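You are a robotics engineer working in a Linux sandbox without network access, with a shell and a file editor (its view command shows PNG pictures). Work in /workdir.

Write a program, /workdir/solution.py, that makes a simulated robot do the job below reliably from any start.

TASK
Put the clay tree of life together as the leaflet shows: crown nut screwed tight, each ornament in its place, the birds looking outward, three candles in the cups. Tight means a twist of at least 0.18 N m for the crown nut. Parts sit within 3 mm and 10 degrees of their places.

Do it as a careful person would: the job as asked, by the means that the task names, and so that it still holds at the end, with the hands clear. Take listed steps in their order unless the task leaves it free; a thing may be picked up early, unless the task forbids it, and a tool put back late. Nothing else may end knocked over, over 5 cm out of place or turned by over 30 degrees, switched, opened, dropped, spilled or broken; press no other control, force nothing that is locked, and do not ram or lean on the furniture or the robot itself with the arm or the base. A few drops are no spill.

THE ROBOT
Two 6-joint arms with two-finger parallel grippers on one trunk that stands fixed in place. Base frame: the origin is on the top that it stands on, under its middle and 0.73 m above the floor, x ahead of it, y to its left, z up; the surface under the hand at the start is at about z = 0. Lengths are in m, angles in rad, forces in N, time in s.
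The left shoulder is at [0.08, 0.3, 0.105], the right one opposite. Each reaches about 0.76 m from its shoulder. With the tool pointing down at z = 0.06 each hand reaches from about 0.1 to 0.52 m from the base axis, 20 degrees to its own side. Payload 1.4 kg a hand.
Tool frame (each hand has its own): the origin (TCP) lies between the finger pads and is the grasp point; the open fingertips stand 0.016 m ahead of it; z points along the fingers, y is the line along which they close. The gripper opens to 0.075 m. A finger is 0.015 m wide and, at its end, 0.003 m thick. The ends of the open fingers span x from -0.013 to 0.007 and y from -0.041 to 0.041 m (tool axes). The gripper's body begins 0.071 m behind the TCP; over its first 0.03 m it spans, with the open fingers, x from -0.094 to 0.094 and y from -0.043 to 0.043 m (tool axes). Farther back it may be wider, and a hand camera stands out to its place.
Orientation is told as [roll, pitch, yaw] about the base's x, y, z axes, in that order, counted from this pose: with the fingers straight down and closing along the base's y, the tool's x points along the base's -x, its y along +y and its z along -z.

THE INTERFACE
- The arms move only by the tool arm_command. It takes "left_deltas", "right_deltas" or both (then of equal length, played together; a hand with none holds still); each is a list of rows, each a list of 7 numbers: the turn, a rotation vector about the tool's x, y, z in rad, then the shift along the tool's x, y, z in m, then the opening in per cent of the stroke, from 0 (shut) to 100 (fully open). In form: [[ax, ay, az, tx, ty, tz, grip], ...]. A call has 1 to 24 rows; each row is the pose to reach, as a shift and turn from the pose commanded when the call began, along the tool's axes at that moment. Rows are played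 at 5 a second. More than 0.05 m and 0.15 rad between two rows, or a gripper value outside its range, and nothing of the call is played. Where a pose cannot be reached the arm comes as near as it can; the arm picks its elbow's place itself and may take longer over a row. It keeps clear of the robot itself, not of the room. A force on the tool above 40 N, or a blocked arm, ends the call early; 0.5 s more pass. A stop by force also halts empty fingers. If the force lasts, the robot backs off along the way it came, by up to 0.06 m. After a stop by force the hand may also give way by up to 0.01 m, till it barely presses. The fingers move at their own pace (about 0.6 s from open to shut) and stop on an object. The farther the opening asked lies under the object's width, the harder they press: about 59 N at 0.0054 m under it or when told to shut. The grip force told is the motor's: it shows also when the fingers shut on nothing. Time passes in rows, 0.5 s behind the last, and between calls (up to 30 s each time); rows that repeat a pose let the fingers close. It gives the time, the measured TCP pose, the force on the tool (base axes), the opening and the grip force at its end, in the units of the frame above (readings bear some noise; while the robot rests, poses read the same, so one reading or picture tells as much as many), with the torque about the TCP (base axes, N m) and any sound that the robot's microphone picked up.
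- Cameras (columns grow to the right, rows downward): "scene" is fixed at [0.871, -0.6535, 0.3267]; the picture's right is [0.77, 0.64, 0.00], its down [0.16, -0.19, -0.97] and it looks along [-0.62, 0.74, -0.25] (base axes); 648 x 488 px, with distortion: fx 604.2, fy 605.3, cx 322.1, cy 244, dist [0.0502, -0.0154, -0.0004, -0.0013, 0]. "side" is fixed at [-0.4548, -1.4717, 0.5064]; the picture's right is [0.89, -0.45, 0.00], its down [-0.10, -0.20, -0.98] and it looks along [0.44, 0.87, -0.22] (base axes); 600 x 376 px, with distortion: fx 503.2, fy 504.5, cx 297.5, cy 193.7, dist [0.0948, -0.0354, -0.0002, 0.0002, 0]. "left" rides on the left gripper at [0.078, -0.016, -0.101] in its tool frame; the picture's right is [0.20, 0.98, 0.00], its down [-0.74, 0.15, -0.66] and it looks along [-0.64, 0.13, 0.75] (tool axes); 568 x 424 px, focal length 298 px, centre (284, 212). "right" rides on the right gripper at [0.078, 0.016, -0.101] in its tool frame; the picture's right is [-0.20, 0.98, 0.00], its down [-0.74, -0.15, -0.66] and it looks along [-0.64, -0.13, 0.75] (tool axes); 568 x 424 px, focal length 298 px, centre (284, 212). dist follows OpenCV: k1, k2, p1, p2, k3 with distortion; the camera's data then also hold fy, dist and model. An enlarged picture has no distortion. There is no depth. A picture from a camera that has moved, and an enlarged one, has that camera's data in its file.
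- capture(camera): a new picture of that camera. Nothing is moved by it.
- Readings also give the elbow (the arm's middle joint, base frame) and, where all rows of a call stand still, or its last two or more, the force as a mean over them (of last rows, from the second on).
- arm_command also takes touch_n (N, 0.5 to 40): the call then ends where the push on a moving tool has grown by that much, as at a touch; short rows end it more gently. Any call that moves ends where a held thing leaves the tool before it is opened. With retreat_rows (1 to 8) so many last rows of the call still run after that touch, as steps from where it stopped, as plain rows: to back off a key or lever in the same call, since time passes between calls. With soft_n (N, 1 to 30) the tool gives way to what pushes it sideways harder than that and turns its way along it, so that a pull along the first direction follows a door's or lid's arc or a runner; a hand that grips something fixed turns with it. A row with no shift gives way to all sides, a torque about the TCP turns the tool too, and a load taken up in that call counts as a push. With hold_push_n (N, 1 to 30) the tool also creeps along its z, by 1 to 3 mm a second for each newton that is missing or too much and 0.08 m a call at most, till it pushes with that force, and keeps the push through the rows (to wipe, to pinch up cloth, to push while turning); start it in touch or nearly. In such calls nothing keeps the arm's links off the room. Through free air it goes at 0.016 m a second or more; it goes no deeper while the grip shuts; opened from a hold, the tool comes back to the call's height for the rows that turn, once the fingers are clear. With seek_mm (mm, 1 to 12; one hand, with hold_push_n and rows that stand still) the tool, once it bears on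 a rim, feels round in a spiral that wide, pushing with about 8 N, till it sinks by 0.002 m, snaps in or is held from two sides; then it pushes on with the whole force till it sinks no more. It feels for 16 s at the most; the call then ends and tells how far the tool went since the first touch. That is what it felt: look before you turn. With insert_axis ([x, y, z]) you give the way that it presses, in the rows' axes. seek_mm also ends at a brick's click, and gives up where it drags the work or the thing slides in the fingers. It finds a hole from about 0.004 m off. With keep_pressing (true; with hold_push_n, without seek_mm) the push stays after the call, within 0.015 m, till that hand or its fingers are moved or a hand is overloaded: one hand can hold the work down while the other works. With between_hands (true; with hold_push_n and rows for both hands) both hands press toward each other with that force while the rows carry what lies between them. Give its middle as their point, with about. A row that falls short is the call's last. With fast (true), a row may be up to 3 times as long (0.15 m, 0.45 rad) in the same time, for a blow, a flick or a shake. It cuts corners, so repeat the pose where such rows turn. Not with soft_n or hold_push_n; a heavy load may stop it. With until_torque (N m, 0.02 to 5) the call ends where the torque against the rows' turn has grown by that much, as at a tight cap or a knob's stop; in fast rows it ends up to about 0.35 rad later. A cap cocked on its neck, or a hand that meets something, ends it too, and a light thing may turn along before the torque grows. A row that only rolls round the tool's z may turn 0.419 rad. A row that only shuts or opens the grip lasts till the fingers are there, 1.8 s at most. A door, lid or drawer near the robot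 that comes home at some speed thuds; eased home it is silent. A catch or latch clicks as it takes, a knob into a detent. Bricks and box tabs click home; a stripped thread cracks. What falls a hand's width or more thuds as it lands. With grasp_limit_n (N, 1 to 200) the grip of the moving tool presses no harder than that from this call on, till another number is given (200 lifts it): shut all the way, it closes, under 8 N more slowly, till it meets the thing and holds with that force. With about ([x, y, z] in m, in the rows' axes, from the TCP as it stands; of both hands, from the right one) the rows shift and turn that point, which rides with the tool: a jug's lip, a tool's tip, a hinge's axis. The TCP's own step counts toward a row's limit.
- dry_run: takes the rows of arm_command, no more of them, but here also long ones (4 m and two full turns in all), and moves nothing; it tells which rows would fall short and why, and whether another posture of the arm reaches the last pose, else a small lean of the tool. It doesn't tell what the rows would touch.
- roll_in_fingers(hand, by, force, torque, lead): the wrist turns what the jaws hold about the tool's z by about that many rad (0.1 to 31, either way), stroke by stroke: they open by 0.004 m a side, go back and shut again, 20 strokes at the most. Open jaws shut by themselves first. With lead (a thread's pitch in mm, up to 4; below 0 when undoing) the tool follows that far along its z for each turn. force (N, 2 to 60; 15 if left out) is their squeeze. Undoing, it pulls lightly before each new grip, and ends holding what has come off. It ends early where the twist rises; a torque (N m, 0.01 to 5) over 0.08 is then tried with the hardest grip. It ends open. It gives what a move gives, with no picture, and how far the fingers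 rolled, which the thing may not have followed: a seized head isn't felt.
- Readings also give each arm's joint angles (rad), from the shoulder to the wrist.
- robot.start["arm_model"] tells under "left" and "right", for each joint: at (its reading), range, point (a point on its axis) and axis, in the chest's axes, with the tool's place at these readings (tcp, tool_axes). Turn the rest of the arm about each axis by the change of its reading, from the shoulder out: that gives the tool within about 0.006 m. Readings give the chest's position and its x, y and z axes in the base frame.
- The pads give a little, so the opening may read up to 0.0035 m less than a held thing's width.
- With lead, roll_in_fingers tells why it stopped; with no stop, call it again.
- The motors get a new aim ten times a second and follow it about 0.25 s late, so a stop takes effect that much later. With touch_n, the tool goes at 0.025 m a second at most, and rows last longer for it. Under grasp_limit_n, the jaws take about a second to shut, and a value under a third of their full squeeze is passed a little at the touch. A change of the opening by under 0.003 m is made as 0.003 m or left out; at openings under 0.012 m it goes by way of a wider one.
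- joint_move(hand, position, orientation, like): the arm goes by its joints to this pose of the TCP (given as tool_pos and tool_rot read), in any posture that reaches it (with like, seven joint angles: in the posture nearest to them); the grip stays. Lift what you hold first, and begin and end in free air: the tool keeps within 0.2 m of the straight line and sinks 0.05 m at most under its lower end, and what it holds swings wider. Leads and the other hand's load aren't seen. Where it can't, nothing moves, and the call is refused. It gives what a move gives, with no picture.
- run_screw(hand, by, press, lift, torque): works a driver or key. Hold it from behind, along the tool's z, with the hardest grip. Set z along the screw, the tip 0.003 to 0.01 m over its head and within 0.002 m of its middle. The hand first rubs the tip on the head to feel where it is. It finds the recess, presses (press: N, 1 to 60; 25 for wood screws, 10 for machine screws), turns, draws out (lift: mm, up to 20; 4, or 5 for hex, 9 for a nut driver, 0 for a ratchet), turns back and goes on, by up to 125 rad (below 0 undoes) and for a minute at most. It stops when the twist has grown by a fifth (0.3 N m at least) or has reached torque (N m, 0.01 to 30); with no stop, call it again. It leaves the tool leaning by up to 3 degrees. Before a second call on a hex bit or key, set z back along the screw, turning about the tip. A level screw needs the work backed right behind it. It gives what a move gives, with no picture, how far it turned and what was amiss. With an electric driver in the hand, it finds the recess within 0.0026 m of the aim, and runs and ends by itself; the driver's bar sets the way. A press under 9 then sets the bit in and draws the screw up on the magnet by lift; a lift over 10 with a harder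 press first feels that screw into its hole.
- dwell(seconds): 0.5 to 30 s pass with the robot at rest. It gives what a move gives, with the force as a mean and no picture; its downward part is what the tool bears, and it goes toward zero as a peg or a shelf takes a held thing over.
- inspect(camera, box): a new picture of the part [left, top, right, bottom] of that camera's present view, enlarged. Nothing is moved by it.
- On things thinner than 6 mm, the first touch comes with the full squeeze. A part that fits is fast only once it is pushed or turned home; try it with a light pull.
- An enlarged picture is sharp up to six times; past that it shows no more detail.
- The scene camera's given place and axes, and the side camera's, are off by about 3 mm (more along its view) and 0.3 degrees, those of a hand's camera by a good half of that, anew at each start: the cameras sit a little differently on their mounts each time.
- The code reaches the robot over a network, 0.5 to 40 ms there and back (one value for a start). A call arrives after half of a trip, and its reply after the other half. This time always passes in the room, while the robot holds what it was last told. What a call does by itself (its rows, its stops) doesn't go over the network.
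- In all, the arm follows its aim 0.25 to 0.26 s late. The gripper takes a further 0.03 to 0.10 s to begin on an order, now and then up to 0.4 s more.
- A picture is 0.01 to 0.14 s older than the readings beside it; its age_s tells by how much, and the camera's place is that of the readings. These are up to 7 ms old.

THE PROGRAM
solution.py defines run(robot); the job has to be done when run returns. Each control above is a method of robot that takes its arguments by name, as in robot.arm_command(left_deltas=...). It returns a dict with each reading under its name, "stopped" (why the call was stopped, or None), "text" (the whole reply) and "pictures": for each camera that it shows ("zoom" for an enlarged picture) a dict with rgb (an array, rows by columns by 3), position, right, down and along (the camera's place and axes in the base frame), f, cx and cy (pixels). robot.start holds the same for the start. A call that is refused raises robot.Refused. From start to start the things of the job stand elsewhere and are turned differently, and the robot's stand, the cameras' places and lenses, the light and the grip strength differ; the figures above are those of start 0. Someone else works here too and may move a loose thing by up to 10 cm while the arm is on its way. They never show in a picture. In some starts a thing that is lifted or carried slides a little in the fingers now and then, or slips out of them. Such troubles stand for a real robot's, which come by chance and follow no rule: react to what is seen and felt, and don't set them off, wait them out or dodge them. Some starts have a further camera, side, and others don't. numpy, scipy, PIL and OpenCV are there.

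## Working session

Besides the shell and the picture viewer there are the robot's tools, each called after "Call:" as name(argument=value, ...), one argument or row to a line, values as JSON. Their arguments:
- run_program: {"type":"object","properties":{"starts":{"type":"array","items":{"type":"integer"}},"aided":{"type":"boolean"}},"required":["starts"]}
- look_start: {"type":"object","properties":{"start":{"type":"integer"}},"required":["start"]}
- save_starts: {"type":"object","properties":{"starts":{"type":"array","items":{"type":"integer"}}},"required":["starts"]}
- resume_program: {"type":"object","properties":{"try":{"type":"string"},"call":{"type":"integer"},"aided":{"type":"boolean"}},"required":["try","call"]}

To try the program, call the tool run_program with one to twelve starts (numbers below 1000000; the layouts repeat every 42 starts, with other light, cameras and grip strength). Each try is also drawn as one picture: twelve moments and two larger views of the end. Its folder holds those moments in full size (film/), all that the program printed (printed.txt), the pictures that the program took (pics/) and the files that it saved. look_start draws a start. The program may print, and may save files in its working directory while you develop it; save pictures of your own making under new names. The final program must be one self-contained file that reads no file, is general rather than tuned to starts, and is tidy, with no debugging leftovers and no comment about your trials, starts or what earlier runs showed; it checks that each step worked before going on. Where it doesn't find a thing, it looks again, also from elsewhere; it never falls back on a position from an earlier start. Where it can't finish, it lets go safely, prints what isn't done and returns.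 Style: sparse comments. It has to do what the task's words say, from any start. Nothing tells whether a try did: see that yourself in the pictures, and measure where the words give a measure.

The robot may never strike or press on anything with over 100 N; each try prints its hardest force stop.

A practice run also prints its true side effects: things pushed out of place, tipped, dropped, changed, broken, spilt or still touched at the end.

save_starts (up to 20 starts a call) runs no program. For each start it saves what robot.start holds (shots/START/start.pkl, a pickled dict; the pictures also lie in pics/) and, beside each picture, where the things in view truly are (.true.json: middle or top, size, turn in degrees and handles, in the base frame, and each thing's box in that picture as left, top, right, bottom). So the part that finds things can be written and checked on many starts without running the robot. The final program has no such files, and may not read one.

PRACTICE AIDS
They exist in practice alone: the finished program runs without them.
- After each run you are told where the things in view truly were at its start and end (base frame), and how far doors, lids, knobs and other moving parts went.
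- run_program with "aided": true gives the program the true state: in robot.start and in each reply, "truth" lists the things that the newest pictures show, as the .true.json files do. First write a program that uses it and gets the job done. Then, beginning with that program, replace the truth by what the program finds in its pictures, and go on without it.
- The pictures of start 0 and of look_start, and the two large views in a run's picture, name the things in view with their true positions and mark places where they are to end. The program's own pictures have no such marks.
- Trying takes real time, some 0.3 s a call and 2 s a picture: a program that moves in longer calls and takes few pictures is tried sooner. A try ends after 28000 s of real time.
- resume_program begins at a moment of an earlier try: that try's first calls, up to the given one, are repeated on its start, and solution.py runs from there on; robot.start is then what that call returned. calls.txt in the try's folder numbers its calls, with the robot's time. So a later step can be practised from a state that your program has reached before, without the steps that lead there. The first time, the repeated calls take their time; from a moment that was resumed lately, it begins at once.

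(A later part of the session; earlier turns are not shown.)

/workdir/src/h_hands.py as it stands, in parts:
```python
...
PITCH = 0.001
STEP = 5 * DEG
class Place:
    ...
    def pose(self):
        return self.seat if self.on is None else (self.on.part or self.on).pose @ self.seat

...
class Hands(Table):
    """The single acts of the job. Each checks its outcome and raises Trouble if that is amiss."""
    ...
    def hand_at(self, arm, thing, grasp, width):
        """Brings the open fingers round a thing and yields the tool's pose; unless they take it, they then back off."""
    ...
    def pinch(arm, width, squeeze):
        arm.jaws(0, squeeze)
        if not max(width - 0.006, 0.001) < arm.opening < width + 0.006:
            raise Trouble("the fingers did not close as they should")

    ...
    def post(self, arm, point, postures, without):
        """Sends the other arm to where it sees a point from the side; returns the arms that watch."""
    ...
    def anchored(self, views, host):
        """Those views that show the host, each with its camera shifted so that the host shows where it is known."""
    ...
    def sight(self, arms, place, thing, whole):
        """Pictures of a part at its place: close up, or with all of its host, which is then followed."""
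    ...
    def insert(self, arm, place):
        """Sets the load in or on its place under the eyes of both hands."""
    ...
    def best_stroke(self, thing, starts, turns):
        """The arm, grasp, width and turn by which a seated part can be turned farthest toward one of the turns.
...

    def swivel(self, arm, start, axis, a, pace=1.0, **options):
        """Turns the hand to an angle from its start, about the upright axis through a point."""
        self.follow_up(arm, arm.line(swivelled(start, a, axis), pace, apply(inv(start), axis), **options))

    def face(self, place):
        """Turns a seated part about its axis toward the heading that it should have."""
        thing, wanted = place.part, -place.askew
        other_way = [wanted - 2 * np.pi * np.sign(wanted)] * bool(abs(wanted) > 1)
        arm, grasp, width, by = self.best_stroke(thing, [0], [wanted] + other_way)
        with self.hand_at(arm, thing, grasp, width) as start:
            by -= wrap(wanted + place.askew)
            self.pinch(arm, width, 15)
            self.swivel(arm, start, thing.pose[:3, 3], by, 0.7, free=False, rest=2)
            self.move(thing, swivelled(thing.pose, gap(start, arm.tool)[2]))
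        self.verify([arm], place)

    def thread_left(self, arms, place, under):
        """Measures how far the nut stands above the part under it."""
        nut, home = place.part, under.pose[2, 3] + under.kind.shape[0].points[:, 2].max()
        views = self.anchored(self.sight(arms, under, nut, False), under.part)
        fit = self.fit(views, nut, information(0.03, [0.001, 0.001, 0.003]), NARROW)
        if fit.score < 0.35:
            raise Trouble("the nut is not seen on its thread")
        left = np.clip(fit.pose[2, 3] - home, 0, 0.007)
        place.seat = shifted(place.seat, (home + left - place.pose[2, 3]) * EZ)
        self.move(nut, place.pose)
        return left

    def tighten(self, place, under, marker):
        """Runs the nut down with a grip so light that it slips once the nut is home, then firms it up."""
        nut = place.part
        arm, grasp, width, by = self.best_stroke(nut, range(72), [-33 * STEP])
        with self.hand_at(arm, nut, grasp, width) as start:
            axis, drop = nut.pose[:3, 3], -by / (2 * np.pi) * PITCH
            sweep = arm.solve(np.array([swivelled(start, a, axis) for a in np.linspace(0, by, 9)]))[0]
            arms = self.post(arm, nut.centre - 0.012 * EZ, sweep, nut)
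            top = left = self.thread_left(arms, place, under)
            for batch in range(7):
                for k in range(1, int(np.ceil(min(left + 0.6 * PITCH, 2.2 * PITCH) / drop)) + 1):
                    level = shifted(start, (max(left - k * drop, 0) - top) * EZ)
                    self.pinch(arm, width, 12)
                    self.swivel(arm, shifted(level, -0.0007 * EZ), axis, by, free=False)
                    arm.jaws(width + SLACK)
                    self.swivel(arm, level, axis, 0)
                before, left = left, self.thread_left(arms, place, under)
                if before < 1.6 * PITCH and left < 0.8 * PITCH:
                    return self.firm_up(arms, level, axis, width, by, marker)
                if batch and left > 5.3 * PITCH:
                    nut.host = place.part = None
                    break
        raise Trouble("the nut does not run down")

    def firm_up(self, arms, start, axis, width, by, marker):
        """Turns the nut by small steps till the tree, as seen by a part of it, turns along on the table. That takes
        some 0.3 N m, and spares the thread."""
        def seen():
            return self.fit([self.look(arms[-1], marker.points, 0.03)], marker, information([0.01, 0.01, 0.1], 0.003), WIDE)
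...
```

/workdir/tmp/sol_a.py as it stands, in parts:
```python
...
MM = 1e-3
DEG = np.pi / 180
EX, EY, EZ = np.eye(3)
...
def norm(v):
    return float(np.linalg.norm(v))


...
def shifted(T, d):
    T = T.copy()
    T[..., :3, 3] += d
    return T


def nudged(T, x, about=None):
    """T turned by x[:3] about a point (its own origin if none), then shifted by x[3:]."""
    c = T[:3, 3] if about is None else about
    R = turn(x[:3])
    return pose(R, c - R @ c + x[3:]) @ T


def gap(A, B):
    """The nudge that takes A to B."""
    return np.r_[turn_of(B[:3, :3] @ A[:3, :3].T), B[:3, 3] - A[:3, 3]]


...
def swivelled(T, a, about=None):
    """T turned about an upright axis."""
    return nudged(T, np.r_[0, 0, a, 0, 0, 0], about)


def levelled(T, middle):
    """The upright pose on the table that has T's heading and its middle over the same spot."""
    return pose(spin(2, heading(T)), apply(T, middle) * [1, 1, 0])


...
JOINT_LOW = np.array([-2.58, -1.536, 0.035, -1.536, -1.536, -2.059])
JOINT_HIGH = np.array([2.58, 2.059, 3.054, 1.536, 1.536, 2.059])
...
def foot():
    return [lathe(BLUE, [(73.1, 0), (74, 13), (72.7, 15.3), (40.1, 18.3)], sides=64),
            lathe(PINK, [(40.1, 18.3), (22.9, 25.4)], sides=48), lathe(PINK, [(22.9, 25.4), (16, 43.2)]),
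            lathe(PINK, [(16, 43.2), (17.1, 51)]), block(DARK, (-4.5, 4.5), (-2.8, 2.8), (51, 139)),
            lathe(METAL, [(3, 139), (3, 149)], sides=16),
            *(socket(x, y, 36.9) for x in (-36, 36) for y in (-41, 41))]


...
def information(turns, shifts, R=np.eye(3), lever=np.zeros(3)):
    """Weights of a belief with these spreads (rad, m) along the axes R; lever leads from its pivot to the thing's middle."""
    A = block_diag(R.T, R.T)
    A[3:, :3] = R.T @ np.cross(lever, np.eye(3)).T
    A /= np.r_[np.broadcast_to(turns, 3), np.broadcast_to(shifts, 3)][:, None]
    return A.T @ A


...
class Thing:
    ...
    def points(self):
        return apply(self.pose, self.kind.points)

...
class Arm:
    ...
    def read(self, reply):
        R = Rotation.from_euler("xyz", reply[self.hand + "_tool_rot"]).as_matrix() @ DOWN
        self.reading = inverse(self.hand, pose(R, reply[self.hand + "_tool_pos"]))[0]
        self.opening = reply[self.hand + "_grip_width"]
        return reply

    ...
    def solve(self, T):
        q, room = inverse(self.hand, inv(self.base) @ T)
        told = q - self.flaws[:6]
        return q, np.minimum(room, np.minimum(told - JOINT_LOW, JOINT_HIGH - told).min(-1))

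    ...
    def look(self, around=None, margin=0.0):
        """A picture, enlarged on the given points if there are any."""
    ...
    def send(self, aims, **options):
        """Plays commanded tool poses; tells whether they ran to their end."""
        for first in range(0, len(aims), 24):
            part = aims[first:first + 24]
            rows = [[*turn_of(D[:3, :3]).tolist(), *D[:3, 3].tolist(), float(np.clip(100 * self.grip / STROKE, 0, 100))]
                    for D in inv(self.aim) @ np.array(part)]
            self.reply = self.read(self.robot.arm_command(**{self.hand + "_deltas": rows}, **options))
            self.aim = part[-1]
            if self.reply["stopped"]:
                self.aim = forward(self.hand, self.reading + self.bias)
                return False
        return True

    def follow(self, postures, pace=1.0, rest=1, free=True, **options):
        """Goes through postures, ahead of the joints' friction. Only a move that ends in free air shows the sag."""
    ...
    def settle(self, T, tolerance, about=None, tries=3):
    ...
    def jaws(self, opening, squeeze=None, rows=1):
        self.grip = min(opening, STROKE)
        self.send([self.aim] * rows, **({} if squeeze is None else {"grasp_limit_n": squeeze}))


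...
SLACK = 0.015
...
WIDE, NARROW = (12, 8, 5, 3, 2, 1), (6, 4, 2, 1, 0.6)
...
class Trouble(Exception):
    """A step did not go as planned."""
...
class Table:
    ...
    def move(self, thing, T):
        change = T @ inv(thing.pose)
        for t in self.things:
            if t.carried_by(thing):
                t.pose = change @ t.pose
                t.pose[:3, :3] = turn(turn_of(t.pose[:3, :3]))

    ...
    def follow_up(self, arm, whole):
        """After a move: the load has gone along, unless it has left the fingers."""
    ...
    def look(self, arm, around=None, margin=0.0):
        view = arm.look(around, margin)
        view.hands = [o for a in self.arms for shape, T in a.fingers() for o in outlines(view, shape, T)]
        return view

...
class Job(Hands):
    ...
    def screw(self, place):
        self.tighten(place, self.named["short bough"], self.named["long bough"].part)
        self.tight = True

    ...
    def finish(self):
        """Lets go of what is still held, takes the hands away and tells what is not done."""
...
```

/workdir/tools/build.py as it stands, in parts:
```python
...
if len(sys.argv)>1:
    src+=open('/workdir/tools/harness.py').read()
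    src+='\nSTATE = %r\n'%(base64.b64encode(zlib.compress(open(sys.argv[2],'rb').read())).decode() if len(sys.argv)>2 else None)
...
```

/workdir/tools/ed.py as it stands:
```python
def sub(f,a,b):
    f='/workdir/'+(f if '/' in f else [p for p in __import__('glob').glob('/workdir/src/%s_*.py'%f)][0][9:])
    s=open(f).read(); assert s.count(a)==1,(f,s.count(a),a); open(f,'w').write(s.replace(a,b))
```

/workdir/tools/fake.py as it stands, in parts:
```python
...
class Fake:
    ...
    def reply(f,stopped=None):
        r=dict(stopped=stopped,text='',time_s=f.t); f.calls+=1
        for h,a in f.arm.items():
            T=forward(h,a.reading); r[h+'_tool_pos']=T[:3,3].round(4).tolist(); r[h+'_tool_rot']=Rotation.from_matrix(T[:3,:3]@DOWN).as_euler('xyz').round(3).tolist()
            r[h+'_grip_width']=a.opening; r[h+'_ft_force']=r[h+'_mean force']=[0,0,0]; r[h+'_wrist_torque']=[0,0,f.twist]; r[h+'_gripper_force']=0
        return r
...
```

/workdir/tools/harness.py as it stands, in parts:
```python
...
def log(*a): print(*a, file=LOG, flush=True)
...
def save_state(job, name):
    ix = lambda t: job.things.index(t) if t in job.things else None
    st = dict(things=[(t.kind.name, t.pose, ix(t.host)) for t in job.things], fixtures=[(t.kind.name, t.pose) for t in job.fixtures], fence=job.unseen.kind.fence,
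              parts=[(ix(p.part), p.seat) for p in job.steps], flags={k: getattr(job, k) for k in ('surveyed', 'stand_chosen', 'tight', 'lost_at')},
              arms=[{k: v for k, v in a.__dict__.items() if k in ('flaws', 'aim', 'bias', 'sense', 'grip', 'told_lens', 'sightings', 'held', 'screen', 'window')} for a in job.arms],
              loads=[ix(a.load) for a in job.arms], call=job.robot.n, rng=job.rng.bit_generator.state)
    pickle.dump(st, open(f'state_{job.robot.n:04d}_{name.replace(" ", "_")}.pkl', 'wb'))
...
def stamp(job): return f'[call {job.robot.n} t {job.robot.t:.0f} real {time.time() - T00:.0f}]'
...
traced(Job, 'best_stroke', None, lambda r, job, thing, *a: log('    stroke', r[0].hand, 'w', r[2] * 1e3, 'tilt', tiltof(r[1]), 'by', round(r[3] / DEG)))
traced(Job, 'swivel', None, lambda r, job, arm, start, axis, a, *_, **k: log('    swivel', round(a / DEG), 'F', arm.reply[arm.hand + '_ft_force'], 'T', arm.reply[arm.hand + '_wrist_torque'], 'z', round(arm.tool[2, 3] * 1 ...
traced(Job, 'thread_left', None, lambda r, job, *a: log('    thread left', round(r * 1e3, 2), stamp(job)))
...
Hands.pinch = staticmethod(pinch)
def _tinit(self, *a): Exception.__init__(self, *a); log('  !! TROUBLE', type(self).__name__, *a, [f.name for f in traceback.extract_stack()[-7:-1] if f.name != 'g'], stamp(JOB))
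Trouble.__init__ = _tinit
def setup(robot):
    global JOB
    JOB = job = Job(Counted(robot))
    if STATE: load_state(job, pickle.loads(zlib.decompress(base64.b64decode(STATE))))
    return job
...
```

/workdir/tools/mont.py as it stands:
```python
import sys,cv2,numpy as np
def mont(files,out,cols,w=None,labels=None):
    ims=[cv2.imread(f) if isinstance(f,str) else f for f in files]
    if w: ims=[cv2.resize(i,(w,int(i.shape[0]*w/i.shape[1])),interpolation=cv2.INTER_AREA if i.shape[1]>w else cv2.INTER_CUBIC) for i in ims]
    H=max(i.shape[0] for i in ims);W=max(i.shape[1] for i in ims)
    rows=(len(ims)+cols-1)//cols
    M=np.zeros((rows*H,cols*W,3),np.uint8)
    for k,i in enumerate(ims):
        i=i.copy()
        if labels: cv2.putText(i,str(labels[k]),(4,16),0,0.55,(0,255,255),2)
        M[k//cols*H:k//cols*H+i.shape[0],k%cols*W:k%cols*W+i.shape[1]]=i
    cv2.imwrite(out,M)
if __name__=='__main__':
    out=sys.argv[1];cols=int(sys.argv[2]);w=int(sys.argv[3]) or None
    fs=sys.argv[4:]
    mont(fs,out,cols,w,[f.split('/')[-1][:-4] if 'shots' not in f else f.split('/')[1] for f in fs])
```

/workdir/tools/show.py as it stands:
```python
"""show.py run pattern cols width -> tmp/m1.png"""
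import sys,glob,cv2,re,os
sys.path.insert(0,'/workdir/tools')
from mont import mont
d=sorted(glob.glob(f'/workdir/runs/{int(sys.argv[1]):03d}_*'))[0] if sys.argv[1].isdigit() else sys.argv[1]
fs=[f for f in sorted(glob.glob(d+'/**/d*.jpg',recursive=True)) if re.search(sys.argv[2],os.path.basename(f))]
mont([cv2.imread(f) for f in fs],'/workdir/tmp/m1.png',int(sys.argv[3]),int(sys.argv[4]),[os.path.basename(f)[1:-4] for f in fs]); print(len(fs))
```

```bash
cd /workdir && cat tools/ed.py tools/build.py; cat > tmp/edit1.py <<'E'
import sys; sys.path.insert(0,'tools')
from ed import sub
s=open('src/h_hands.py').read()
i=s.index("    def swivel(self"); j=s.index("    def face(self")
s=s[:i]+'''    def swivel(self, arm, start, axis, a, b, pace=1.0, **options):
        """Turns the hand from one angle off its start to another, about the upright axis through a point."""
        poses = np.array([swivelled(start, x, axis) for x in np.linspace(a, b, int(abs(b - a) / 0.05) + 2)])
        self.follow_up(arm, arm.follow(np.clip(arm.solve(poses)[0], JOINT_LOW, JOINT_HIGH), pace, **options))

'''+s[j:]
s=s.replace("self.swivel(arm, start, thing.pose[:3, 3], by, 0.7, free=False, rest=2)","self.swivel(arm, start, thing.pose[:3, 3], 0, by, 0.7, free=False, rest=2)")
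i=s.index("    def thread_left(self")
s=s[:i]+'''    def thread_left(self, arms, place, under):
        """Follows the tree, which creeps under the strokes, and measures how far the nut stands above the part under it."""
        nut, bough = place.part, under.part
        views = self.sight(arms, under, nut, False)
        for view in views[1:]:
            view.slack = 0.001
        fit = self.fit(views, bough, information([0.005, 0.005, 0.05], [0.003, 0.003, 0.001]), WIDE[1:])
        if fit.score > 0.3:
            change = gap(bough.pose, fit.pose)
            self.move(self.foot, shifted(swivelled(self.foot.pose, change[2]), change[3:] * [1, 1, 0]))
            fit = self.fit(self.anchored(views, bough), nut, information(0.03, [0.001, 0.001, 0.003]), NARROW)
        if fit.score <= 0.3:
            raise Trouble("the nut is not seen on its thread")
        home = bough.pose[2, 3] + bough.kind.shape[0].points[:, 2].max()
        left = np.clip(fit.pose[2, 3] - home, 0, 0.007)
        place.seat = shifted(place.seat, (home + left - place.pose[2, 3]) * EZ)
        self.move(nut, shifted(nut.pose, (home + left - nut.pose[2, 3]) * EZ))
        return left

    def tighten(self, place, under, marker):
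        """Runs the nut down in long strokes with a light grip, and the last of the way in short steps."""
        nut, left = place.part, 0.007
        arm, grasp, width, by = self.best_stroke(nut, range(72), [-33 * STEP])
        with self.hand_at(arm, nut, grasp, width) as start:
            drop, axis = -by / (2 * np.pi) * PITCH, nut.pose[:3, 3]
            sweep = arm.solve(np.array([swivelled(start, a, axis) for a in np.linspace(0, by, 9)]))[0]
            arms = self.post(arm, nut.centre - 0.012 * EZ, sweep, nut)
            for count in range(int(9 * PITCH / drop)):
                seen = self.thread_left(arms, place, under)
                if count * drop > 2.5 * PITCH and seen > 5.3 * PITCH:
                    nut.host = place.part = None
                    break
                left = min(seen, left - drop / 2)
                start, axis = shifted(start, nut.pose[:3, 3] - axis), nut.pose[:3, 3]
                self.follow_up(arm, arm.settle(start, 0.0012, tries=1))
                if left > drop + 0.5 * PITCH:
                    self.pinch(arm, width, 8)
                    self.swivel(arm, shifted(start, -0.003 * EZ), axis, 0, by, free=False)
                elif self.firm_up(arms, start, axis, width, by, marker):
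                    return
                arm.jaws(width + SLACK)
                self.swivel(arm, start, axis, by, 0)
        raise Trouble("the nut does not get tight")

    def firm_up(self, arms, start, axis, width, by, marker):
        """One stroke in short steps, bearing down. Tells whether the tree, as seen by a part of it, turned along on the
        table: that takes a tight nut, and spares the thread."""
        def seen():
            return self.fit([self.look(arms[-1], marker.points, 0.03)], marker, information([0.01, 0.01, 0.15], 0.004), (25, *WIDE))

        arm, twist = arms[0], 0.0
        self.pinch(arm, width, 40)
        first, angles = seen(), np.linspace(0, by, int(-by / (15 * DEG)) + 2)
        for a, b in zip(angles, angles[1:]):
            self.swivel(arm, shifted(start, -0.004 * EZ), axis, a, b, 0.6, free=False)
            now, twist = seen(), max(twist, arm.reply[arm.hand + "_wrist_torque"][2])
            clear = min(first.score, now.score) > 0.35
            turned = -gap(first.pose, now.pose)[2] * clear
            if twist > (0.6 if clear else 0.33) or turned > (4 if twist > 0.25 else 20) * DEG:
                if clear:
                    self.move(self.foot, levelled(now.pose @ inv(first.pose) @ self.foot.pose, marker.kind.centre))
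                return True
        return False
'''
open('src/h_hands.py','w').write(s)
sub('e','''        for first in range(0, len(aims), 24):
            part''','''        lead = gap(self.aim, aims[0])
        count = int(max(norm(lead[:3]) / 0.14, norm(lead[3:]) / 0.048)) + 1
        aims = [nudged(self.aim, lead * k / count) for k in range(1, count)] + aims
        for first in range(0, len(aims), 24):
            part''')
h=open('tools/harness.py').read()
h=h.replace("lambda r, job, arm, start, axis, a, *_, **k: log('    swivel', round(a / DEG),","lambda r, job, arm, start, axis, a0, a, *_, **k: log('    swivel', round(a / DEG), 'off', gap(swivelled(start, a, axis), arm.tool)[3:] * 1e3,")
h=h.replace("def _tinit(self, *a): Exception","TROUBLES = []; MAXT = 8\ndef _tinit(self, *a):\n    TROUBLES.append(type(self))\n    if TROUBLES.count(Trouble) > MAXT: log('ABORT', *a); JOB.reviewed = True\n    Exception")
open('tools/harness.py','w').write(h)
E
python tmp/edit1.py
cat > tmp/exp_nut.py <<'E'
def run(robot):
    job = setup(robot); place = job.named['crown nut']
    _firm = Hands.firm_up
    def firm(self, arms, start, axis, width, by, marker):
        r = _firm(self, arms, start, axis, width, by, marker)
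        if r:
            arm = arms[0]
            for press in (0, 4, 8, 14, 22, 32):
                arm.jaws(width + SLACK); a = gap(start, arm.tool)[2]
                self.swivel(arm, start, axis, a, 0)
                self.thread_left(arms, place, job.named['short bough'])
                start, axis = shifted(start, place.part.pose[:3, 3] - axis), place.part.pose[:3, 3]
                arm.settle(start, 0.001); log('PRESS', press, 'T0', arm.reply[arm.hand + '_wrist_torque'], arm.reply[arm.hand + '_ft_force'])
                self.pinch(arm, width, 40 if press < 10 else 200)
                seen = lambda: self.fit([self.look(arms[-1], marker.points, 0.03)], marker, information([0.01, 0.01, 0.15], 0.004), (25, *WIDE))
                first = seen()
                for k in range(5):
                    self.swivel(arm, shifted(start, -press * MM * EZ), axis, -4 * k * DEG, -4 * (k + 1) * DEG, 0.6, free=False)
                    now = seen(); turned = -gap(first.pose, now.pose)[2]; log('   turned', round(turned / DEG, 1), 'hand', round(gap(start, arm.tool)[2] / DEG, 1))
                    if turned > 2 * DEG: break
                self.move(self.foot, levelled(now.pose @ inv(first.pose) @ self.foot.pose, marker.kind.centre))
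                self.swivel(arm, start, axis, -4 * (k + 1) * DEG, -4 * k * DEG, 0.6, free=False)
        return r
    Hands.firm_up = firm
    try: job.screw(place)
    finally: job.finish(); save_state(job, 'end'); print(stamp(job), 'pics', job.robot.pics)
E
python tools/build.py tmp/exp_nut.py runs/024_start35/state_0406_screw_crown_nut.pkl; grep -n "^40[4-8] " runs/024_start35/calls.txt
```

```text
def sub(f,a,b):
    f='/workdir/'+(f if '/' in f else [p for p in __import__('glob').glob('/workdir/src/%s_*.py'%f)][0][9:])
    s=open(f).read(); assert s.count(a)==1,(f,s.count(a),a); open(f,'w').write(s.replace(a,b))
#!/usr/bin/env python
"""build.py [script.py [state.pkl]] -> solution.py (final form without arguments)"""
import sys,glob,base64,zlib
src=''.join(open(f).read() for f in sorted(glob.glob('/workdir/src/?_*.py')))
if len(sys.argv)>1:
    src+=open('/workdir/tools/harness.py').read()
    src+='\nSTATE = %r\n'%(base64.b64encode(zlib.compress(open(sys.argv[2],'rb').read())).decode() if len(sys.argv)>2 else None)
    src+=open(sys.argv[1]).read()
compile(src,'solution.py','exec')
open('/workdir/solution.py','w').write(src); print(src.count('\n'),'lines')
2425 lines
404:404 525.3 s arm_command
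405:405 525.4 s inspect
406:406 525.4 s inspect
407:407 529.7 s arm_command
408:408 533.0 s arm_command
```

Call:
resume_program(
  try="024_start35",
  call=406,
)

```text
start 35: the program ran to its end; ended at 914 s after 265 calls; force stops 0; side effects: none; picture: runs/025_start35/film.png
truly, at the start (base frame, m): tree foot middle [0.307, 0.025, 0.075], turned -89.0 degrees; long bough middle [0.475, 0.262, 0.031], turned -95.0 degrees; trunk bead middle [0.459, -0.274, 0.018], turned -9.0 degrees; short bough middle [0.439, -0.109, 0.021], turned -166.0 degrees; clay cactus middle [0.135, 0.194, 0.026], turned -169.0 degrees; clay pomegranate middle [0.268, 0.424, 0.02], turned -46.0 degrees; clay flower middle [0.465, -0.015, 0.016], turned -59.0 degrees; clay bird middle [0.34, 0.454, 0.007], turned -121.0 degrees; clay bird middle [0.153, 0.317, 0.007], turned -143.0 degrees; clay flower middle [0.38, 0.209, 0.016], turned -171.0 degrees; clay cactus middle [0.4, 0.344, 0.026], turned 34.0 degrees; clay pomegranate middle [0.172, 0.336, 0.02], turned -19.0 degrees; purple candle middle [0.553, -0.252, 0.034], turned 141.0 degrees; purple candle middle [0.185, 0.048, 0.034], turned -27.0 degrees; purple candle middle [0.174, -0.383, 0.034], turned 48.0 degrees; crown nut middle [0.2, -0.13, 0.017], turned -4.0 degrees
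truly, at the end (base frame, m): tree foot middle [0.274, 0.031, 0.075], turned -91.0 degrees; long bough middle [0.274, 0.032, 0.081], turned 92.0 degrees; trunk bead middle [0.274, 0.031, 0.094], turned 37.0 degrees; short bough middle [0.274, 0.031, 0.133], turned 89.0 degrees; clay cactus middle [0.315, 0.067, 0.047], turned -165.0 degrees; clay pomegranate middle [0.233, 0.068, 0.041], turned -94.0 degrees; clay flower middle [0.277, -0.058, 0.085], turned -43.0 degrees; clay bird middle [0.34, 0.454, 0.007], turned -121.0 degrees; clay bird middle [0.153, 0.317, 0.007], turned -143.0 degrees; clay flower middle [0.27, 0.122, 0.085], turned 120.0 degrees; clay cactus middle [0.314, -0.005, 0.047], turned 30.0 degrees; clay pomegranate middle [0.232, -0.004, 0.041], turned 169.0 degrees; purple candle middle [0.553, -0.252, 0.034], turned 141.0 degrees; purple candle middle [0.185, 0.048, 0.034], turned -27.0 degrees; purple candle middle [0.174, -0.383, 0.034], turned 48.0 degrees; crown nut middle [0.274, 0.031, 0.155], turned -17.0 degrees
Not done: teal bird, yellow bird, top candle, left candle, right candle
[call 671 t 914 real 1659] pics 101
```

```bash
cd /workdir; grep -v "anchored\|thread_left crown\|swivel 0\|seen long" runs/025_start35/log.txt | sed 's/  */ /g' | cut -c1-130
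```

```text
SCREW crown nut [call 408 t 0 real 567]
 stroke left w 30.0 tilt 50 by -125
 locate crown nut 1 0.69 deg [-0.3 0.8 -0. ] mm [-0.4 -0.5 1.1] d1 c411
 locate crown nut 2 0.59 deg [ 0. -0.2 0. ] mm [-0.3 0.8 0.2] d2 c414
 post 2 [ 3. -291.7 51.9] own [-118.6 -46.7 26.3] [call 415 t 542 real 582]
 thread_left short bough 2 0.69 deg [-0.2 0. -0.4] mm [0.7 0.7 1.1] d3 c417
 thread left 6.12 [call 417 t 542 real 583]
 pinch 30.0 -> 29.7 7.2
 swivel -125 off [-0.7 -4.4 1.5] F [-0.9, -0.5, 1.0] T [0.05, 0.08, 0.06] z 167.9
 thread_left short bough 2 0.7 deg [-0.1 0.1 0.1] mm [-0.7 -0.9 0.8] d7 c423
 thread left 5.8 [call 423 t 556 real 618]
 pinch 30.0 -> 29.1 11.0
 swivel -125 off [ 0.8 -0.7 1.2] F [-1.0, -0.9, 0.5] T [0.09, 0.05, 0.04] z 167.3
 thread_left short bough 2 0.71 deg [-0.1 0.1 -0. ] mm [0.2 0.1 1. ] d11 c430
 thread left 5.42 [call 430 t 570 real 652]
 pinch 30.0 -> 28.8 10.7
 swivel -125 off [ 1.2 -0.1 1.1] F [-1.7, -0.4, 0.6] T [0.07, 0.06, 0.07] z 166.8
 thread_left short bough 2 0.7 deg [-0.1 0.1 0.1] mm [-0.4 -0.2 0.9] d15 c436
 thread left 5.18 [call 436 t 584 real 686]
 pinch 30.0 -> 29.1 11.2
 swivel -125 off [ 0.4 -0.8 1.2] F [-0.5, 1.2, 1.6] T [0.07, 0.04, 0.04] z 166.6
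 thread_left short bough 2 0.7 deg [-0.1 0.1 0. ] mm [0.1 0.1 0.9] d19 c442
 thread left 4.8 [call 442 t 598 real 720]
 pinch 30.0 -> 29.1 10.5
 swivel -125 off [ 1.1 -0.1 0.8] F [-2.3, -0.3, 2.4] T [0.1, 0.08, 0.04] z 165.9
 thread_left short bough 2 0.7 deg [-0.1 0.1 -0. ] mm [0.1 0.4 0.7] d23 c449
 thread left 4.41 [call 449 t 612 real 757]
 pinch 30.0 -> 29.1 11.2
 swivel -125 off [1.5 0. 1.6] F [0.2, -0.3, 0.4] T [0.1, 0.07, 0.01] z 166.2
 thread_left short bough 2 0.71 deg [-0.1 0.1 0. ] mm [ 0.3 -0.3 1. ] d27 c456
 thread left 4.08 [call 456 t 626 real 790]
 pinch 30.0 -> 28.8 11.3
 swivel -125 off [ 0.6 -0.9 2.2] F [-1.4, 0.8, 2.7] T [0.11, 0.0, 0.07] z 166.5
 thread_left short bough 2 0.69 deg [-0.1 0.1 0.1] mm [-0.3 0.4 0.7] d31 c462
 thread left 3.74 [call 462 t 640 real 825]
 pinch 30.0 -> 29.1 10.4
 swivel -125 off [ 0.5 -1.2 2. ] F [-1.9, 0.0, 0.6] T [0.06, 0.02, 0.07] z 166.0
 thread_left short bough 2 0.71 deg [-0.1 0.1 -0. ] mm [ 0.3 -0.3 0.7] d35 c469
 thread left 3.38 [call 469 t 655 real 856]
 pinch 30.0 -> 28.8 10.7
 swivel -125 off [ 0.9 -0.2 1.1] F [-1.1, 1.3, 3.1] T [0.07, 0.06, 0.07] z 164.7
 thread_left short bough 2 0.69 deg [-0.1 0.1 0. ] mm [ 0.1 -0.1 0.5] d39 c475
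 thread left 3.0 [call 475 t 668 real 888]
 pinch 30.0 -> 28.8 10.6
 swivel -125 off [-0.4 -1.6 1.8] F [-0.5, 0.7, 3.5] T [0.03, 0.05, 0.06] z 165.0
 thread_left short bough 2 0.71 deg [-0.1 0.1 0. ] mm [0.1 0.2 0.8] d43 c481
 thread left 2.74 [call 481 t 682 real 920]
 pinch 30.0 -> 29.1 10.9
 swivel -125 off [0.9 0.1 1.5] F [-0.7, 0.5, 1.1] T [0.14, 0.09, 0.11] z 164.5
 thread_left short bough 2 0.7 deg [-0.1 0.1 0. ] mm [-0. -0.3 0.6] d47 c488
 thread left 2.36 [call 488 t 696 real 955]
 pinch 30.0 -> 28.8 10.7
 swivel -125 off [1. 0.2 0.9] F [-0.9, 1.8, 2.1] T [0.08, 0.06, 0.05] z 163.5
 thread_left short bough 2 0.7 deg [-0.1 0.1 -0. ] mm [0.2 0.5 0.6] d51 c495
 thread left 2.12 [call 495 t 711 real 993]
 pinch 30.0 -> 28.8 10.9
 swivel -125 off [ 1.1 -0.1 1.6] F [0.0, 0.8, 1.4] T [0.11, 0.09, 0.07] z 163.9
 thread_left short bough 2 0.71 deg [-0.1 0.1 0. ] mm [-0.2 -0.1 0.6] d55 c501
 thread left 1.82 [call 501 t 724 real 1030]
 pinch 30.0 -> 29.1 11.3
 swivel -125 off [ 1.7 -0.4 1.7] F [-1.5, -0.8, -0.3] T [0.09, 0.11, 0.07] z 163.8
 thread_left short bough 2 0.71 deg [-0.2 0. 0.1] mm [ 0.2 -0.2 0.6] d59 c507
 thread left 1.53 [call 507 t 738 real 1066]
 pinch 30.0 -> 29.1 10.8
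 swivel -125 off [ 1.3 -0.1 1.1] F [-0.5, -0.3, 1.4] T [0.08, 0.08, 0.06] z 162.8
 thread_left short bough 2 0.7 deg [-0.2 0. 0. ] mm [-0. 0.4 0.7] d63 c513
 thread left 1.21 [call 513 t 752 real 1102]
 pinch 30.0 -> 29.1 11.1
 swivel -125 off [ 0.4 -1.7 1.9] F [-0.9, 0.8, 3.4] T [0.09, 0.06, 0.07] z 163.4
 thread_left short bough 2 0.71 deg [-0.1 0.1 -0. ] mm [ 0. -0.2 0.8] d67 c519
 thread left 0.85 [call 519 t 765 real 1138]
 pinch 30.0 -> 28.8 10.5
 swivel -125 off [ 0.5 -0.9 1.8] F [0.1, 1.7, 2.5] T [0.06, 0.05, 0.07] z 162.9
 thread_left short bough 2 0.72 deg [-0.1 0. 0. ] mm [0.2 0.4 0.8] d71 c525
 thread left 0.52 [call 525 t 779 real 1177]
 pinch 30.0 -> 28.6 36.1
 swivel -14 off [1.2 1. 2.9] F [-3.3, -1.2, 5.4] T [0.05, -0.14, 0.04] z 162.7
 swivel -28 off [0.8 1.1 3. ] F [-2.8, 1.0, 4.5] T [-0.08, -0.13, 0.06] z 162.8
 swivel -42 off [0.6 1.1 2.7] F [-4.1, 2.7, 6.0] T [-0.18, -0.05, 0.05] z 162.4
 swivel -56 off [0.6 1.2 2.6] F [-4.5, 3.5, 6.2] T [-0.1, -0.14, 0.07] z 162.3
 swivel -69 off [0.5 1. 2.4] F [-5.2, 4.7, 6.0] T [-0.18, -0.08, 0.06] z 162.1
 swivel -83 off [-0.2 0.1 2.3] F [-2.8, 4.5, 5.6] T [0.12, 0.07, 0.11] z 162.0
 swivel -97 off [-0.3 -0.8 2.4] F [-2.4, 3.6, 6.4] T [0.19, 0.07, 0.05] z 162.2
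 swivel -111 off [ 0.9 -0.5 2.5] F [-1.9, 2.9, 5.2] T [0.25, -0.06, 0.05] z 162.3
 swivel -125 off [ 0.5 -1.3 2.6] F [0.0, 2.3, 4.2] T [0.06, 0.01, 0.09] z 162.4
 thread_left short bough 2 0.71 deg [-0.1 0. 0.4] mm [ 0. -1.6 0.8] d85 c550
 thread left 0.23 [call 550 t 805 real 1278]
 pinch 30.0 -> 28.6 36.2
 swivel -14 off [1.7 1.4 3.8] F [-1.5, -0.8, 3.3] T [-0.08, -0.02, 0.11] z 163.2
 swivel -28 off [1.5 1.6 3.4] F [-2.7, 0.2, 4.5] T [0.03, 0.0, 0.24] z 162.9
 swivel -42 off [1.2 1.2 3.4] F [-1.6, -0.7, 3.5] T [0.1, 0.16, 0.42] z 162.9
 swivel -56 off [3.2 2.1 3.4] F [-0.5, -0.1, 0.6] T [-0.02, 0.0, 0.44] z 162.8
 thread_left short bough 2 0.69 deg [-0.1 0. -0.1] mm [0.3 1.3 0.8] d94 c564
 thread left 0.29 [call 564 t 819 real 1339]
PRESS 0 T0 [0.0, 0.0, -0.02] [-0.2, 2.5, -1.0]
 pinch 30.0 -> 29.1 36.6
 <lambda> long bough 1 0.71 deg [-0.3 -0.2 0.3] mm [-0.6 0.8 -0.1] d98 c569
 swivel -4 off [-0.4 2.2 -1.1] F [-0.8, -1.1, -0.8] T [-0.08, -0.09, 0.24] z 162.5
 <lambda> long bough 1 0.7 deg [-0.1 -0.1 -2.8] mm [-2.5 2.8 -0.1] d99 c571
 turned 3.1 hand -3.1
 thread_left short bough 2 0.7 deg [-0.1 -0. 1.2] mm [-0.9 -1.5 1.1] d100 c576
 thread left 0.26 [call 576 t 828 real 1365]
PRESS 4 T0 [0.0, 0.04, -0.01] [0.4, -1.2, 0.9]
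 pinch 30.0 -> 28.8 35.7
 <lambda> long bough 1 0.65 deg [-0.1 -0. 0.3] mm [-0.8 1.6 -0.1] d104 c580
 swivel -4 off [1.8 1.1 3.1] F [-1.3, -1.2, 3.4] T [-0.14, -0.04, 0.35] z 162.6
 <lambda> long bough 1 0.65 deg [-0.1 0. 0.1] mm [-0.8 2. -0.3] d105 c582
 turned 0.1 hand -2.3
 swivel -8 off [2.2 0.8 2.9] F [-0.2, -1.0, 2.8] T [-0.13, 0.04, 0.35] z 162.4
 <lambda> long bough 1 0.65 deg [-0.1 0.1 0.1] mm [-0.7 2. -0.3] d106 c584
 turned 0.2 hand -6.3
 swivel -12 off [2. 0. 3.2] F [0.8, -0.4, 1.3] T [-0.13, -0.06, 0.25] z 162.7
 <lambda> long bough 1 0.68 deg [-0.1 -0. 0. ] mm [-0.8 2. -0.3] d107 c586
 turned 0.2 hand -9.9
 swivel -16 off [ 2.5 -0.2 3.2] F [1.7, -2.6, 1.2] T [0.18, 0.04, 0.25] z 162.7
 <lambda> long bough 1 0.67 deg [-0.1 -0.1 -0. ] mm [-0.8 1.9 -0.2] d108 c588
 turned 0.3 hand -14.3
 swivel -20 off [ 3.6 -0.5 3.4] F [2.6, -2.0, -0.7] T [0.01, -0.01, 0.09] z 162.9
 <lambda> long bough 1 0.68 deg [-0.1 -0.1 -0.2] mm [-1. 1.9 -0.3] d109 c590
 turned 0.4 hand -18.6
 swivel -16 off [-1.7 0.1 -0.6] F [0.7, 1.4, -3.4] T [-0.18, -0.12, -0.23] z 162.9
 thread_left short bough 2 0.71 deg [-0. 0.1 3. ] mm [-6.5 0.4 0.7] d110 c595
 thread left 0.22 [call 595 t 843 real 1420]
PRESS 8 T0 [0.0, -0.03, 0.0] [0.3, 1.0, -0.6]
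 pinch 30.0 -> 29.1 36.2
 <lambda> long bough 1 0.65 deg [-0.2 -0.3 0.3] mm [-0.6 1.3 -0.2] d114 c600
 swivel -4 off [2.2 1. 7. ] F [-4.9, -0.8, 9.9] T [-0.01, 0.05, 0.34] z 162.4
 <lambda> long bough 1 0.61 deg [-0.3 -0.3 0.3] mm [-0.6 1. -0.2] d115 c602
 turned 0.0 hand -3.0
 swivel -8 off [2.8 0.7 7. ] F [-3.0, -0.3, 7.3] T [-0.1, -0.01, 0.24] z 162.4
 <lambda> long bough 1 0.63 deg [-0.2 -0.1 0.3] mm [-0.6 1.3 -0.2] d116 c604
 turned 0.1 hand -6.7
 swivel -12 off [3.6 0.8 7.2] F [-2.5, 0.2, 6.9] T [-0.06, -0.01, 0.21] z 162.7
 <lambda> long bough 1 0.64 deg [-0.3 -0.1 0.3] mm [-0.5 1.2 -0.4] d117 c606
 turned 0.1 hand -10.8
 swivel -16 off [4.3 0.5 7.3] F [-0.5, 0.2, 4.6] T [0.03, 0.02, 0.02] z 162.8
 <lambda> long bough 1 0.64 deg [-0.3 -0.2 0.3] mm [-0.5 1.2 -0.3] d118 c608
 turned 0.1 hand -15.1
 swivel -20 off [4.9 0.1 7. ] F [0.3, -1.7, 6.1] T [0.1, 0.06, 0.23] z 162.5
 <lambda> long bough 1 0.64 deg [-0.3 -0.2 0.2] mm [-0.4 1.4 -0.3] d119 c610
 turned 0.1 hand -18.6
 swivel -16 off [ 0.6 -0.2 0.4] F [0.6, 2.4, -2.7] T [-0.16, -0.13, -0.16] z 163.8
 thread_left short bough 2 0.7 deg [-0. 0.1 2.9] mm [-4.3 1. 0.6] d120 c615
 thread left 0.28 [call 615 t 860 real 1478]
PRESS 14 T0 [0.0, 0.01, 0.0] [1.1, -1.5, 0.2]
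 pinch 30.0 -> 28.8 53.4
 <lambda> long bough 1 0.66 deg [-0.4 -0.2 0.4] mm [-0.7 0.9 -0.1] d124 c618
 swivel -4 off [ 2.6 1.5 10.2] F [-8.9, -1.2, 15.2] T [0.08, -0.02, 0.35] z 159.7
 <lambda> long bough 1 0.73 deg [-0.3 -0.2 0.1] mm [-0.3 0.7 -0. ] d125 c620
 turned 0.3 hand -2.8
 swivel -8 off [ 3.4 1.5 10.4] F [-7.1, -1.0, 12.5] T [0.03, 0.03, 0.31] z 159.9
 <lambda> long bough 1 0.71 deg [-0.3 -0.2 -0.1] mm [-0. 0.9 -0. ] d126 c622
 turned 0.6 hand -6.7
 swivel -12 off [ 4. 1.3 10.3] F [-5.9, 1.0, 11.0] T [-0.03, -0.01, 0.2] z 159.9
 <lambda> long bough 1 0.73 deg [-0.3 -0.2 -0.2] mm [ 0. 1.1 -0.1] d127 c624
 turned 0.6 hand -10.6
 swivel -16 off [ 4.7 1. 10.2] F [-4.9, 0.8, 11.1] T [-0.03, -0.03, 0.01] z 159.8
 <lambda> long bough 1 0.71 deg [-0.3 -0.2 -0.2] mm [ 0.1 1.2 -0.1] d128 c626
 turned 0.6 hand -14.9
 swivel -20 off [ 5.4 0.8 10.2] F [-4.2, 0.7, 9.0] T [0.03, -0.06, 0.26] z 159.7
 <lambda> long bough 1 0.72 deg [-0.3 -0.2 -0.3] mm [ 0.2 1.3 -0.2] d129 c628
 turned 0.7 hand -17.9
 swivel -16 off [-0.2 -0.2 -1.9] F [0.4, 2.9, -1.7] T [-0.22, 0.04, -0.2] z 161.6
 thread_left short bough 2 0.68 deg [-0.1 0.1 2.2] mm [-5. -0.1 0.6] d130 c633
 thread left 0.23 [call 633 t 874 real 1535]
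PRESS 22 T0 [0.03, -0.03, 0.05] [0.7, -1.2, 0.3]
 pinch 30.0 -> 29.1 52.9
 <lambda> long bough 1 0.68 deg [-0.3 -0.2 -0. ] mm [-1.4 0.7 -0.1] d134 c638
 swivel -4 off [ 2.7 1. 14.8] F [-13.4, -0.4, 21.5] T [0.2, -0.03, 0.18] z 156.2
 <lambda> long bough 1 0.7 deg [-0.4 -0.1 -0.1] mm [-1.2 0.7 -0.4] d135 c640
 turned 0.0 hand -4.0
 swivel -8 off [ 3.3 1.1 15.4] F [-11.5, 0.6, 20.4] T [0.13, -0.04, 0.17] z 156.8
 <lambda> long bough 1 0.69 deg [-0.3 -0.1 -0.1] mm [-0.9 0.8 -0.3] d136 c642
 turned 0.1 hand -7.7
 swivel -12 off [ 4.1 1.1 15.8] F [-11.4, 1.3, 18.2] T [0.13, 0.01, 0.13] z 157.2
 <lambda> long bough 1 0.67 deg [-0.3 -0.1 -0.2] mm [-0.7 0.8 -0.2] d137 c644
 turned 0.2 hand -11.4
 swivel -16 off [ 5.1 0.6 15.1] F [-11.5, 3.3, 18.0] T [0.04, -0.01, 0.09] z 156.5
 <lambda> long bough 1 0.7 deg [-0.4 -0.3 -0.1] mm [-0.6 0.5 -0.2] d138 c646
 turned 0.1 hand -15.2
 swivel -20 off [ 6.1 0.7 15.8] F [-10.3, 3.3, 17.8] T [-0.08, -0.01, 0.13] z 157.3
 <lambda> long bough 1 0.7 deg [-0.2 -0.2 -0.5] mm [-0. 1.2 -0.1] d139 c648
 turned 0.5 hand -18.7
 swivel -16 off [-1.6 0.1 -2.2] F [0.7, 1.7, -5.3] T [-0.1, -0.13, -0.17] z 161.3
 thread_left short bough 2 0.67 deg [-0.1 0.1 1.5] mm [-7.1 0.2 0.5] d140 c653
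 thread left 0.31 [call 653 t 891 real 1592]
PRESS 32 T0 [0.0, 0.06, -0.01] [-0.5, 1.6, -0.6]
 pinch 30.0 -> 29.1 52.9
 <lambda> long bough 1 0.66 deg [-0.3 -0.2 0.4] mm [-1. 1. -0.3] d144 c656
 swivel -4 off [ 6.8 1.5 18.5] F [-14.3, -0.5, 24.5] T [0.18, -0.01, 0.05] z 150.1
 <lambda> long bough 1 0.7 deg [-0.3 -0.1 0.4] mm [-0.8 0.8 -0.3] d145 c658
 turned 0.0 hand -4.0
 swivel -8 off [ 6.9 1. 18.8] F [-10.7, 0.8, 20.9] T [0.2, 0.18, 0.45] z 150.3
 <lambda> long bough 1 0.66 deg [-0.3 -0.3 0.2] mm [-0.5 0.7 -0.2] d146 c660
 turned 0.2 hand -6.4
 swivel -12 off [ 8.2 0.7 17.7] F [-10.5, 1.7, 19.7] T [0.15, -0.02, 0.06] z 149.2
 <lambda> long bough 1 0.66 deg [-0.3 -0.1 -0.1] mm [-0.1 1.1 -0.4] d147 c662
 turned 0.5 hand -10.6
 swivel -16 off [ 9.2 0.6 17.3] F [-11.2, 3.0, 18.9] T [0.17, 0.0, 0.17] z 148.8
 <lambda> long bough 1 0.65 deg [-0.3 -0.1 -0.1] mm [ 0. 1. -0.2] d148 c664
 turned 0.4 hand -14.4
 swivel -20 off [10. 0.2 16.9] F [-11.1, 3.3, 18.3] T [0.12, 0.01, 0.23] z 148.5
 <lambda> long bough 1 0.66 deg [-0.3 -0.1 -0.2] mm [ 0.2 1.3 -0.3] d149 c666
 turned 0.6 hand -18.0
 swivel -16 off [-5.1 0.9 -8.2] F [0.7, 2.5, -1.6] T [-0.24, -0.08, -0.08] z 155.3
```

```bash
cd /workdir && ls runs/025_start35 | grep -E "d0(08[5-9]|09|1)" | tr '\n' ' ' | cut -c1-1800; python tools/show.py 25 "d0(087|096|102|112|122|132|142|104|109|124|129|149)" 4 400
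```

```text
d0085_thread_left_short_bough_0.71.jpg d0086_thread_left_short_bough_0.71.jpg d0087_thread_left_crown_nut_0.62.jpg d0088_thread_left_crown_nut_0.62.jpg d0089_seen_long_bough_0.65.jpg d0090_seen_long_bough_0.64.jpg d0091_seen_long_bough_0.64.jpg d0092_seen_long_bough_0.65.jpg d0093_seen_long_bough_0.61.jpg d0094_thread_left_short_bough_0.69.jpg d0095_thread_left_short_bough_0.69.jpg d0096_thread_left_crown_nut_0.54.jpg d0097_thread_left_crown_nut_0.54.jpg d0098_<lambda>_long_bough_0.71.jpg d0099_<lambda>_long_bough_0.70.jpg d0100_thread_left_short_bough_0.70.jpg d0101_thread_left_short_bough_0.70.jpg d0102_thread_left_crown_nut_0.58.jpg d0103_thread_left_crown_nut_0.58.jpg d0104_<lambda>_long_bough_0.65.jpg d0105_<lambda>_long_bough_0.65.jpg d0106_<lambda>_long_bough_0.65.jpg d0107_<lambda>_long_bough_0.68.jpg d0108_<lambda>_long_bough_0.67.jpg d0109_<lambda>_long_bough_0.68.jpg d0110_thread_left_short_bough_0.71.jpg d0111_thread_left_short_bough_0.71.jpg d0112_thread_left_crown_nut_0.59.jpg d0113_thread_left_crown_nut_0.59.jpg d0114_<lambda>_long_bough_0.65.jpg d0115_<lambda>_long_bough_0.61.jpg d0116_<lambda>_long_bough_0.63.jpg d0117_<lambda>_long_bough_0.64.jpg d0118_<lambda>_long_bough_0.64.jpg d0119_<lambda>_long_bough_0.64.jpg d0120_thread_left_short_bough_0.70.jpg d0121_thread_left_short_bough_0.70.jpg d0122_thread_left_crown_nut_0.61.jpg d0123_thread_left_crown_nut_0.61.jpg d0124_<lambda>_long_bough_0.66.jpg d0125_<lambda>_long_bough_0.73.jpg d0126_<lambda>_long_bough_0.71.jpg d0127_<lambda>_long_bough_0.73.jpg d0128_<lambda>_long_bough_0.71.jpg d0129_<lambda>_long_bough_0.72.jpg d0130_thread_left_short_bough_0.68.jpg d0131_thread_left_short_bough_0.68.jpg d0132_thread_left_crown_nut_0.59.jpg d0133_thread_left_crown_nut_0.59.jpg d0134_<lambda>_long_bough_0.68.jp
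12
```

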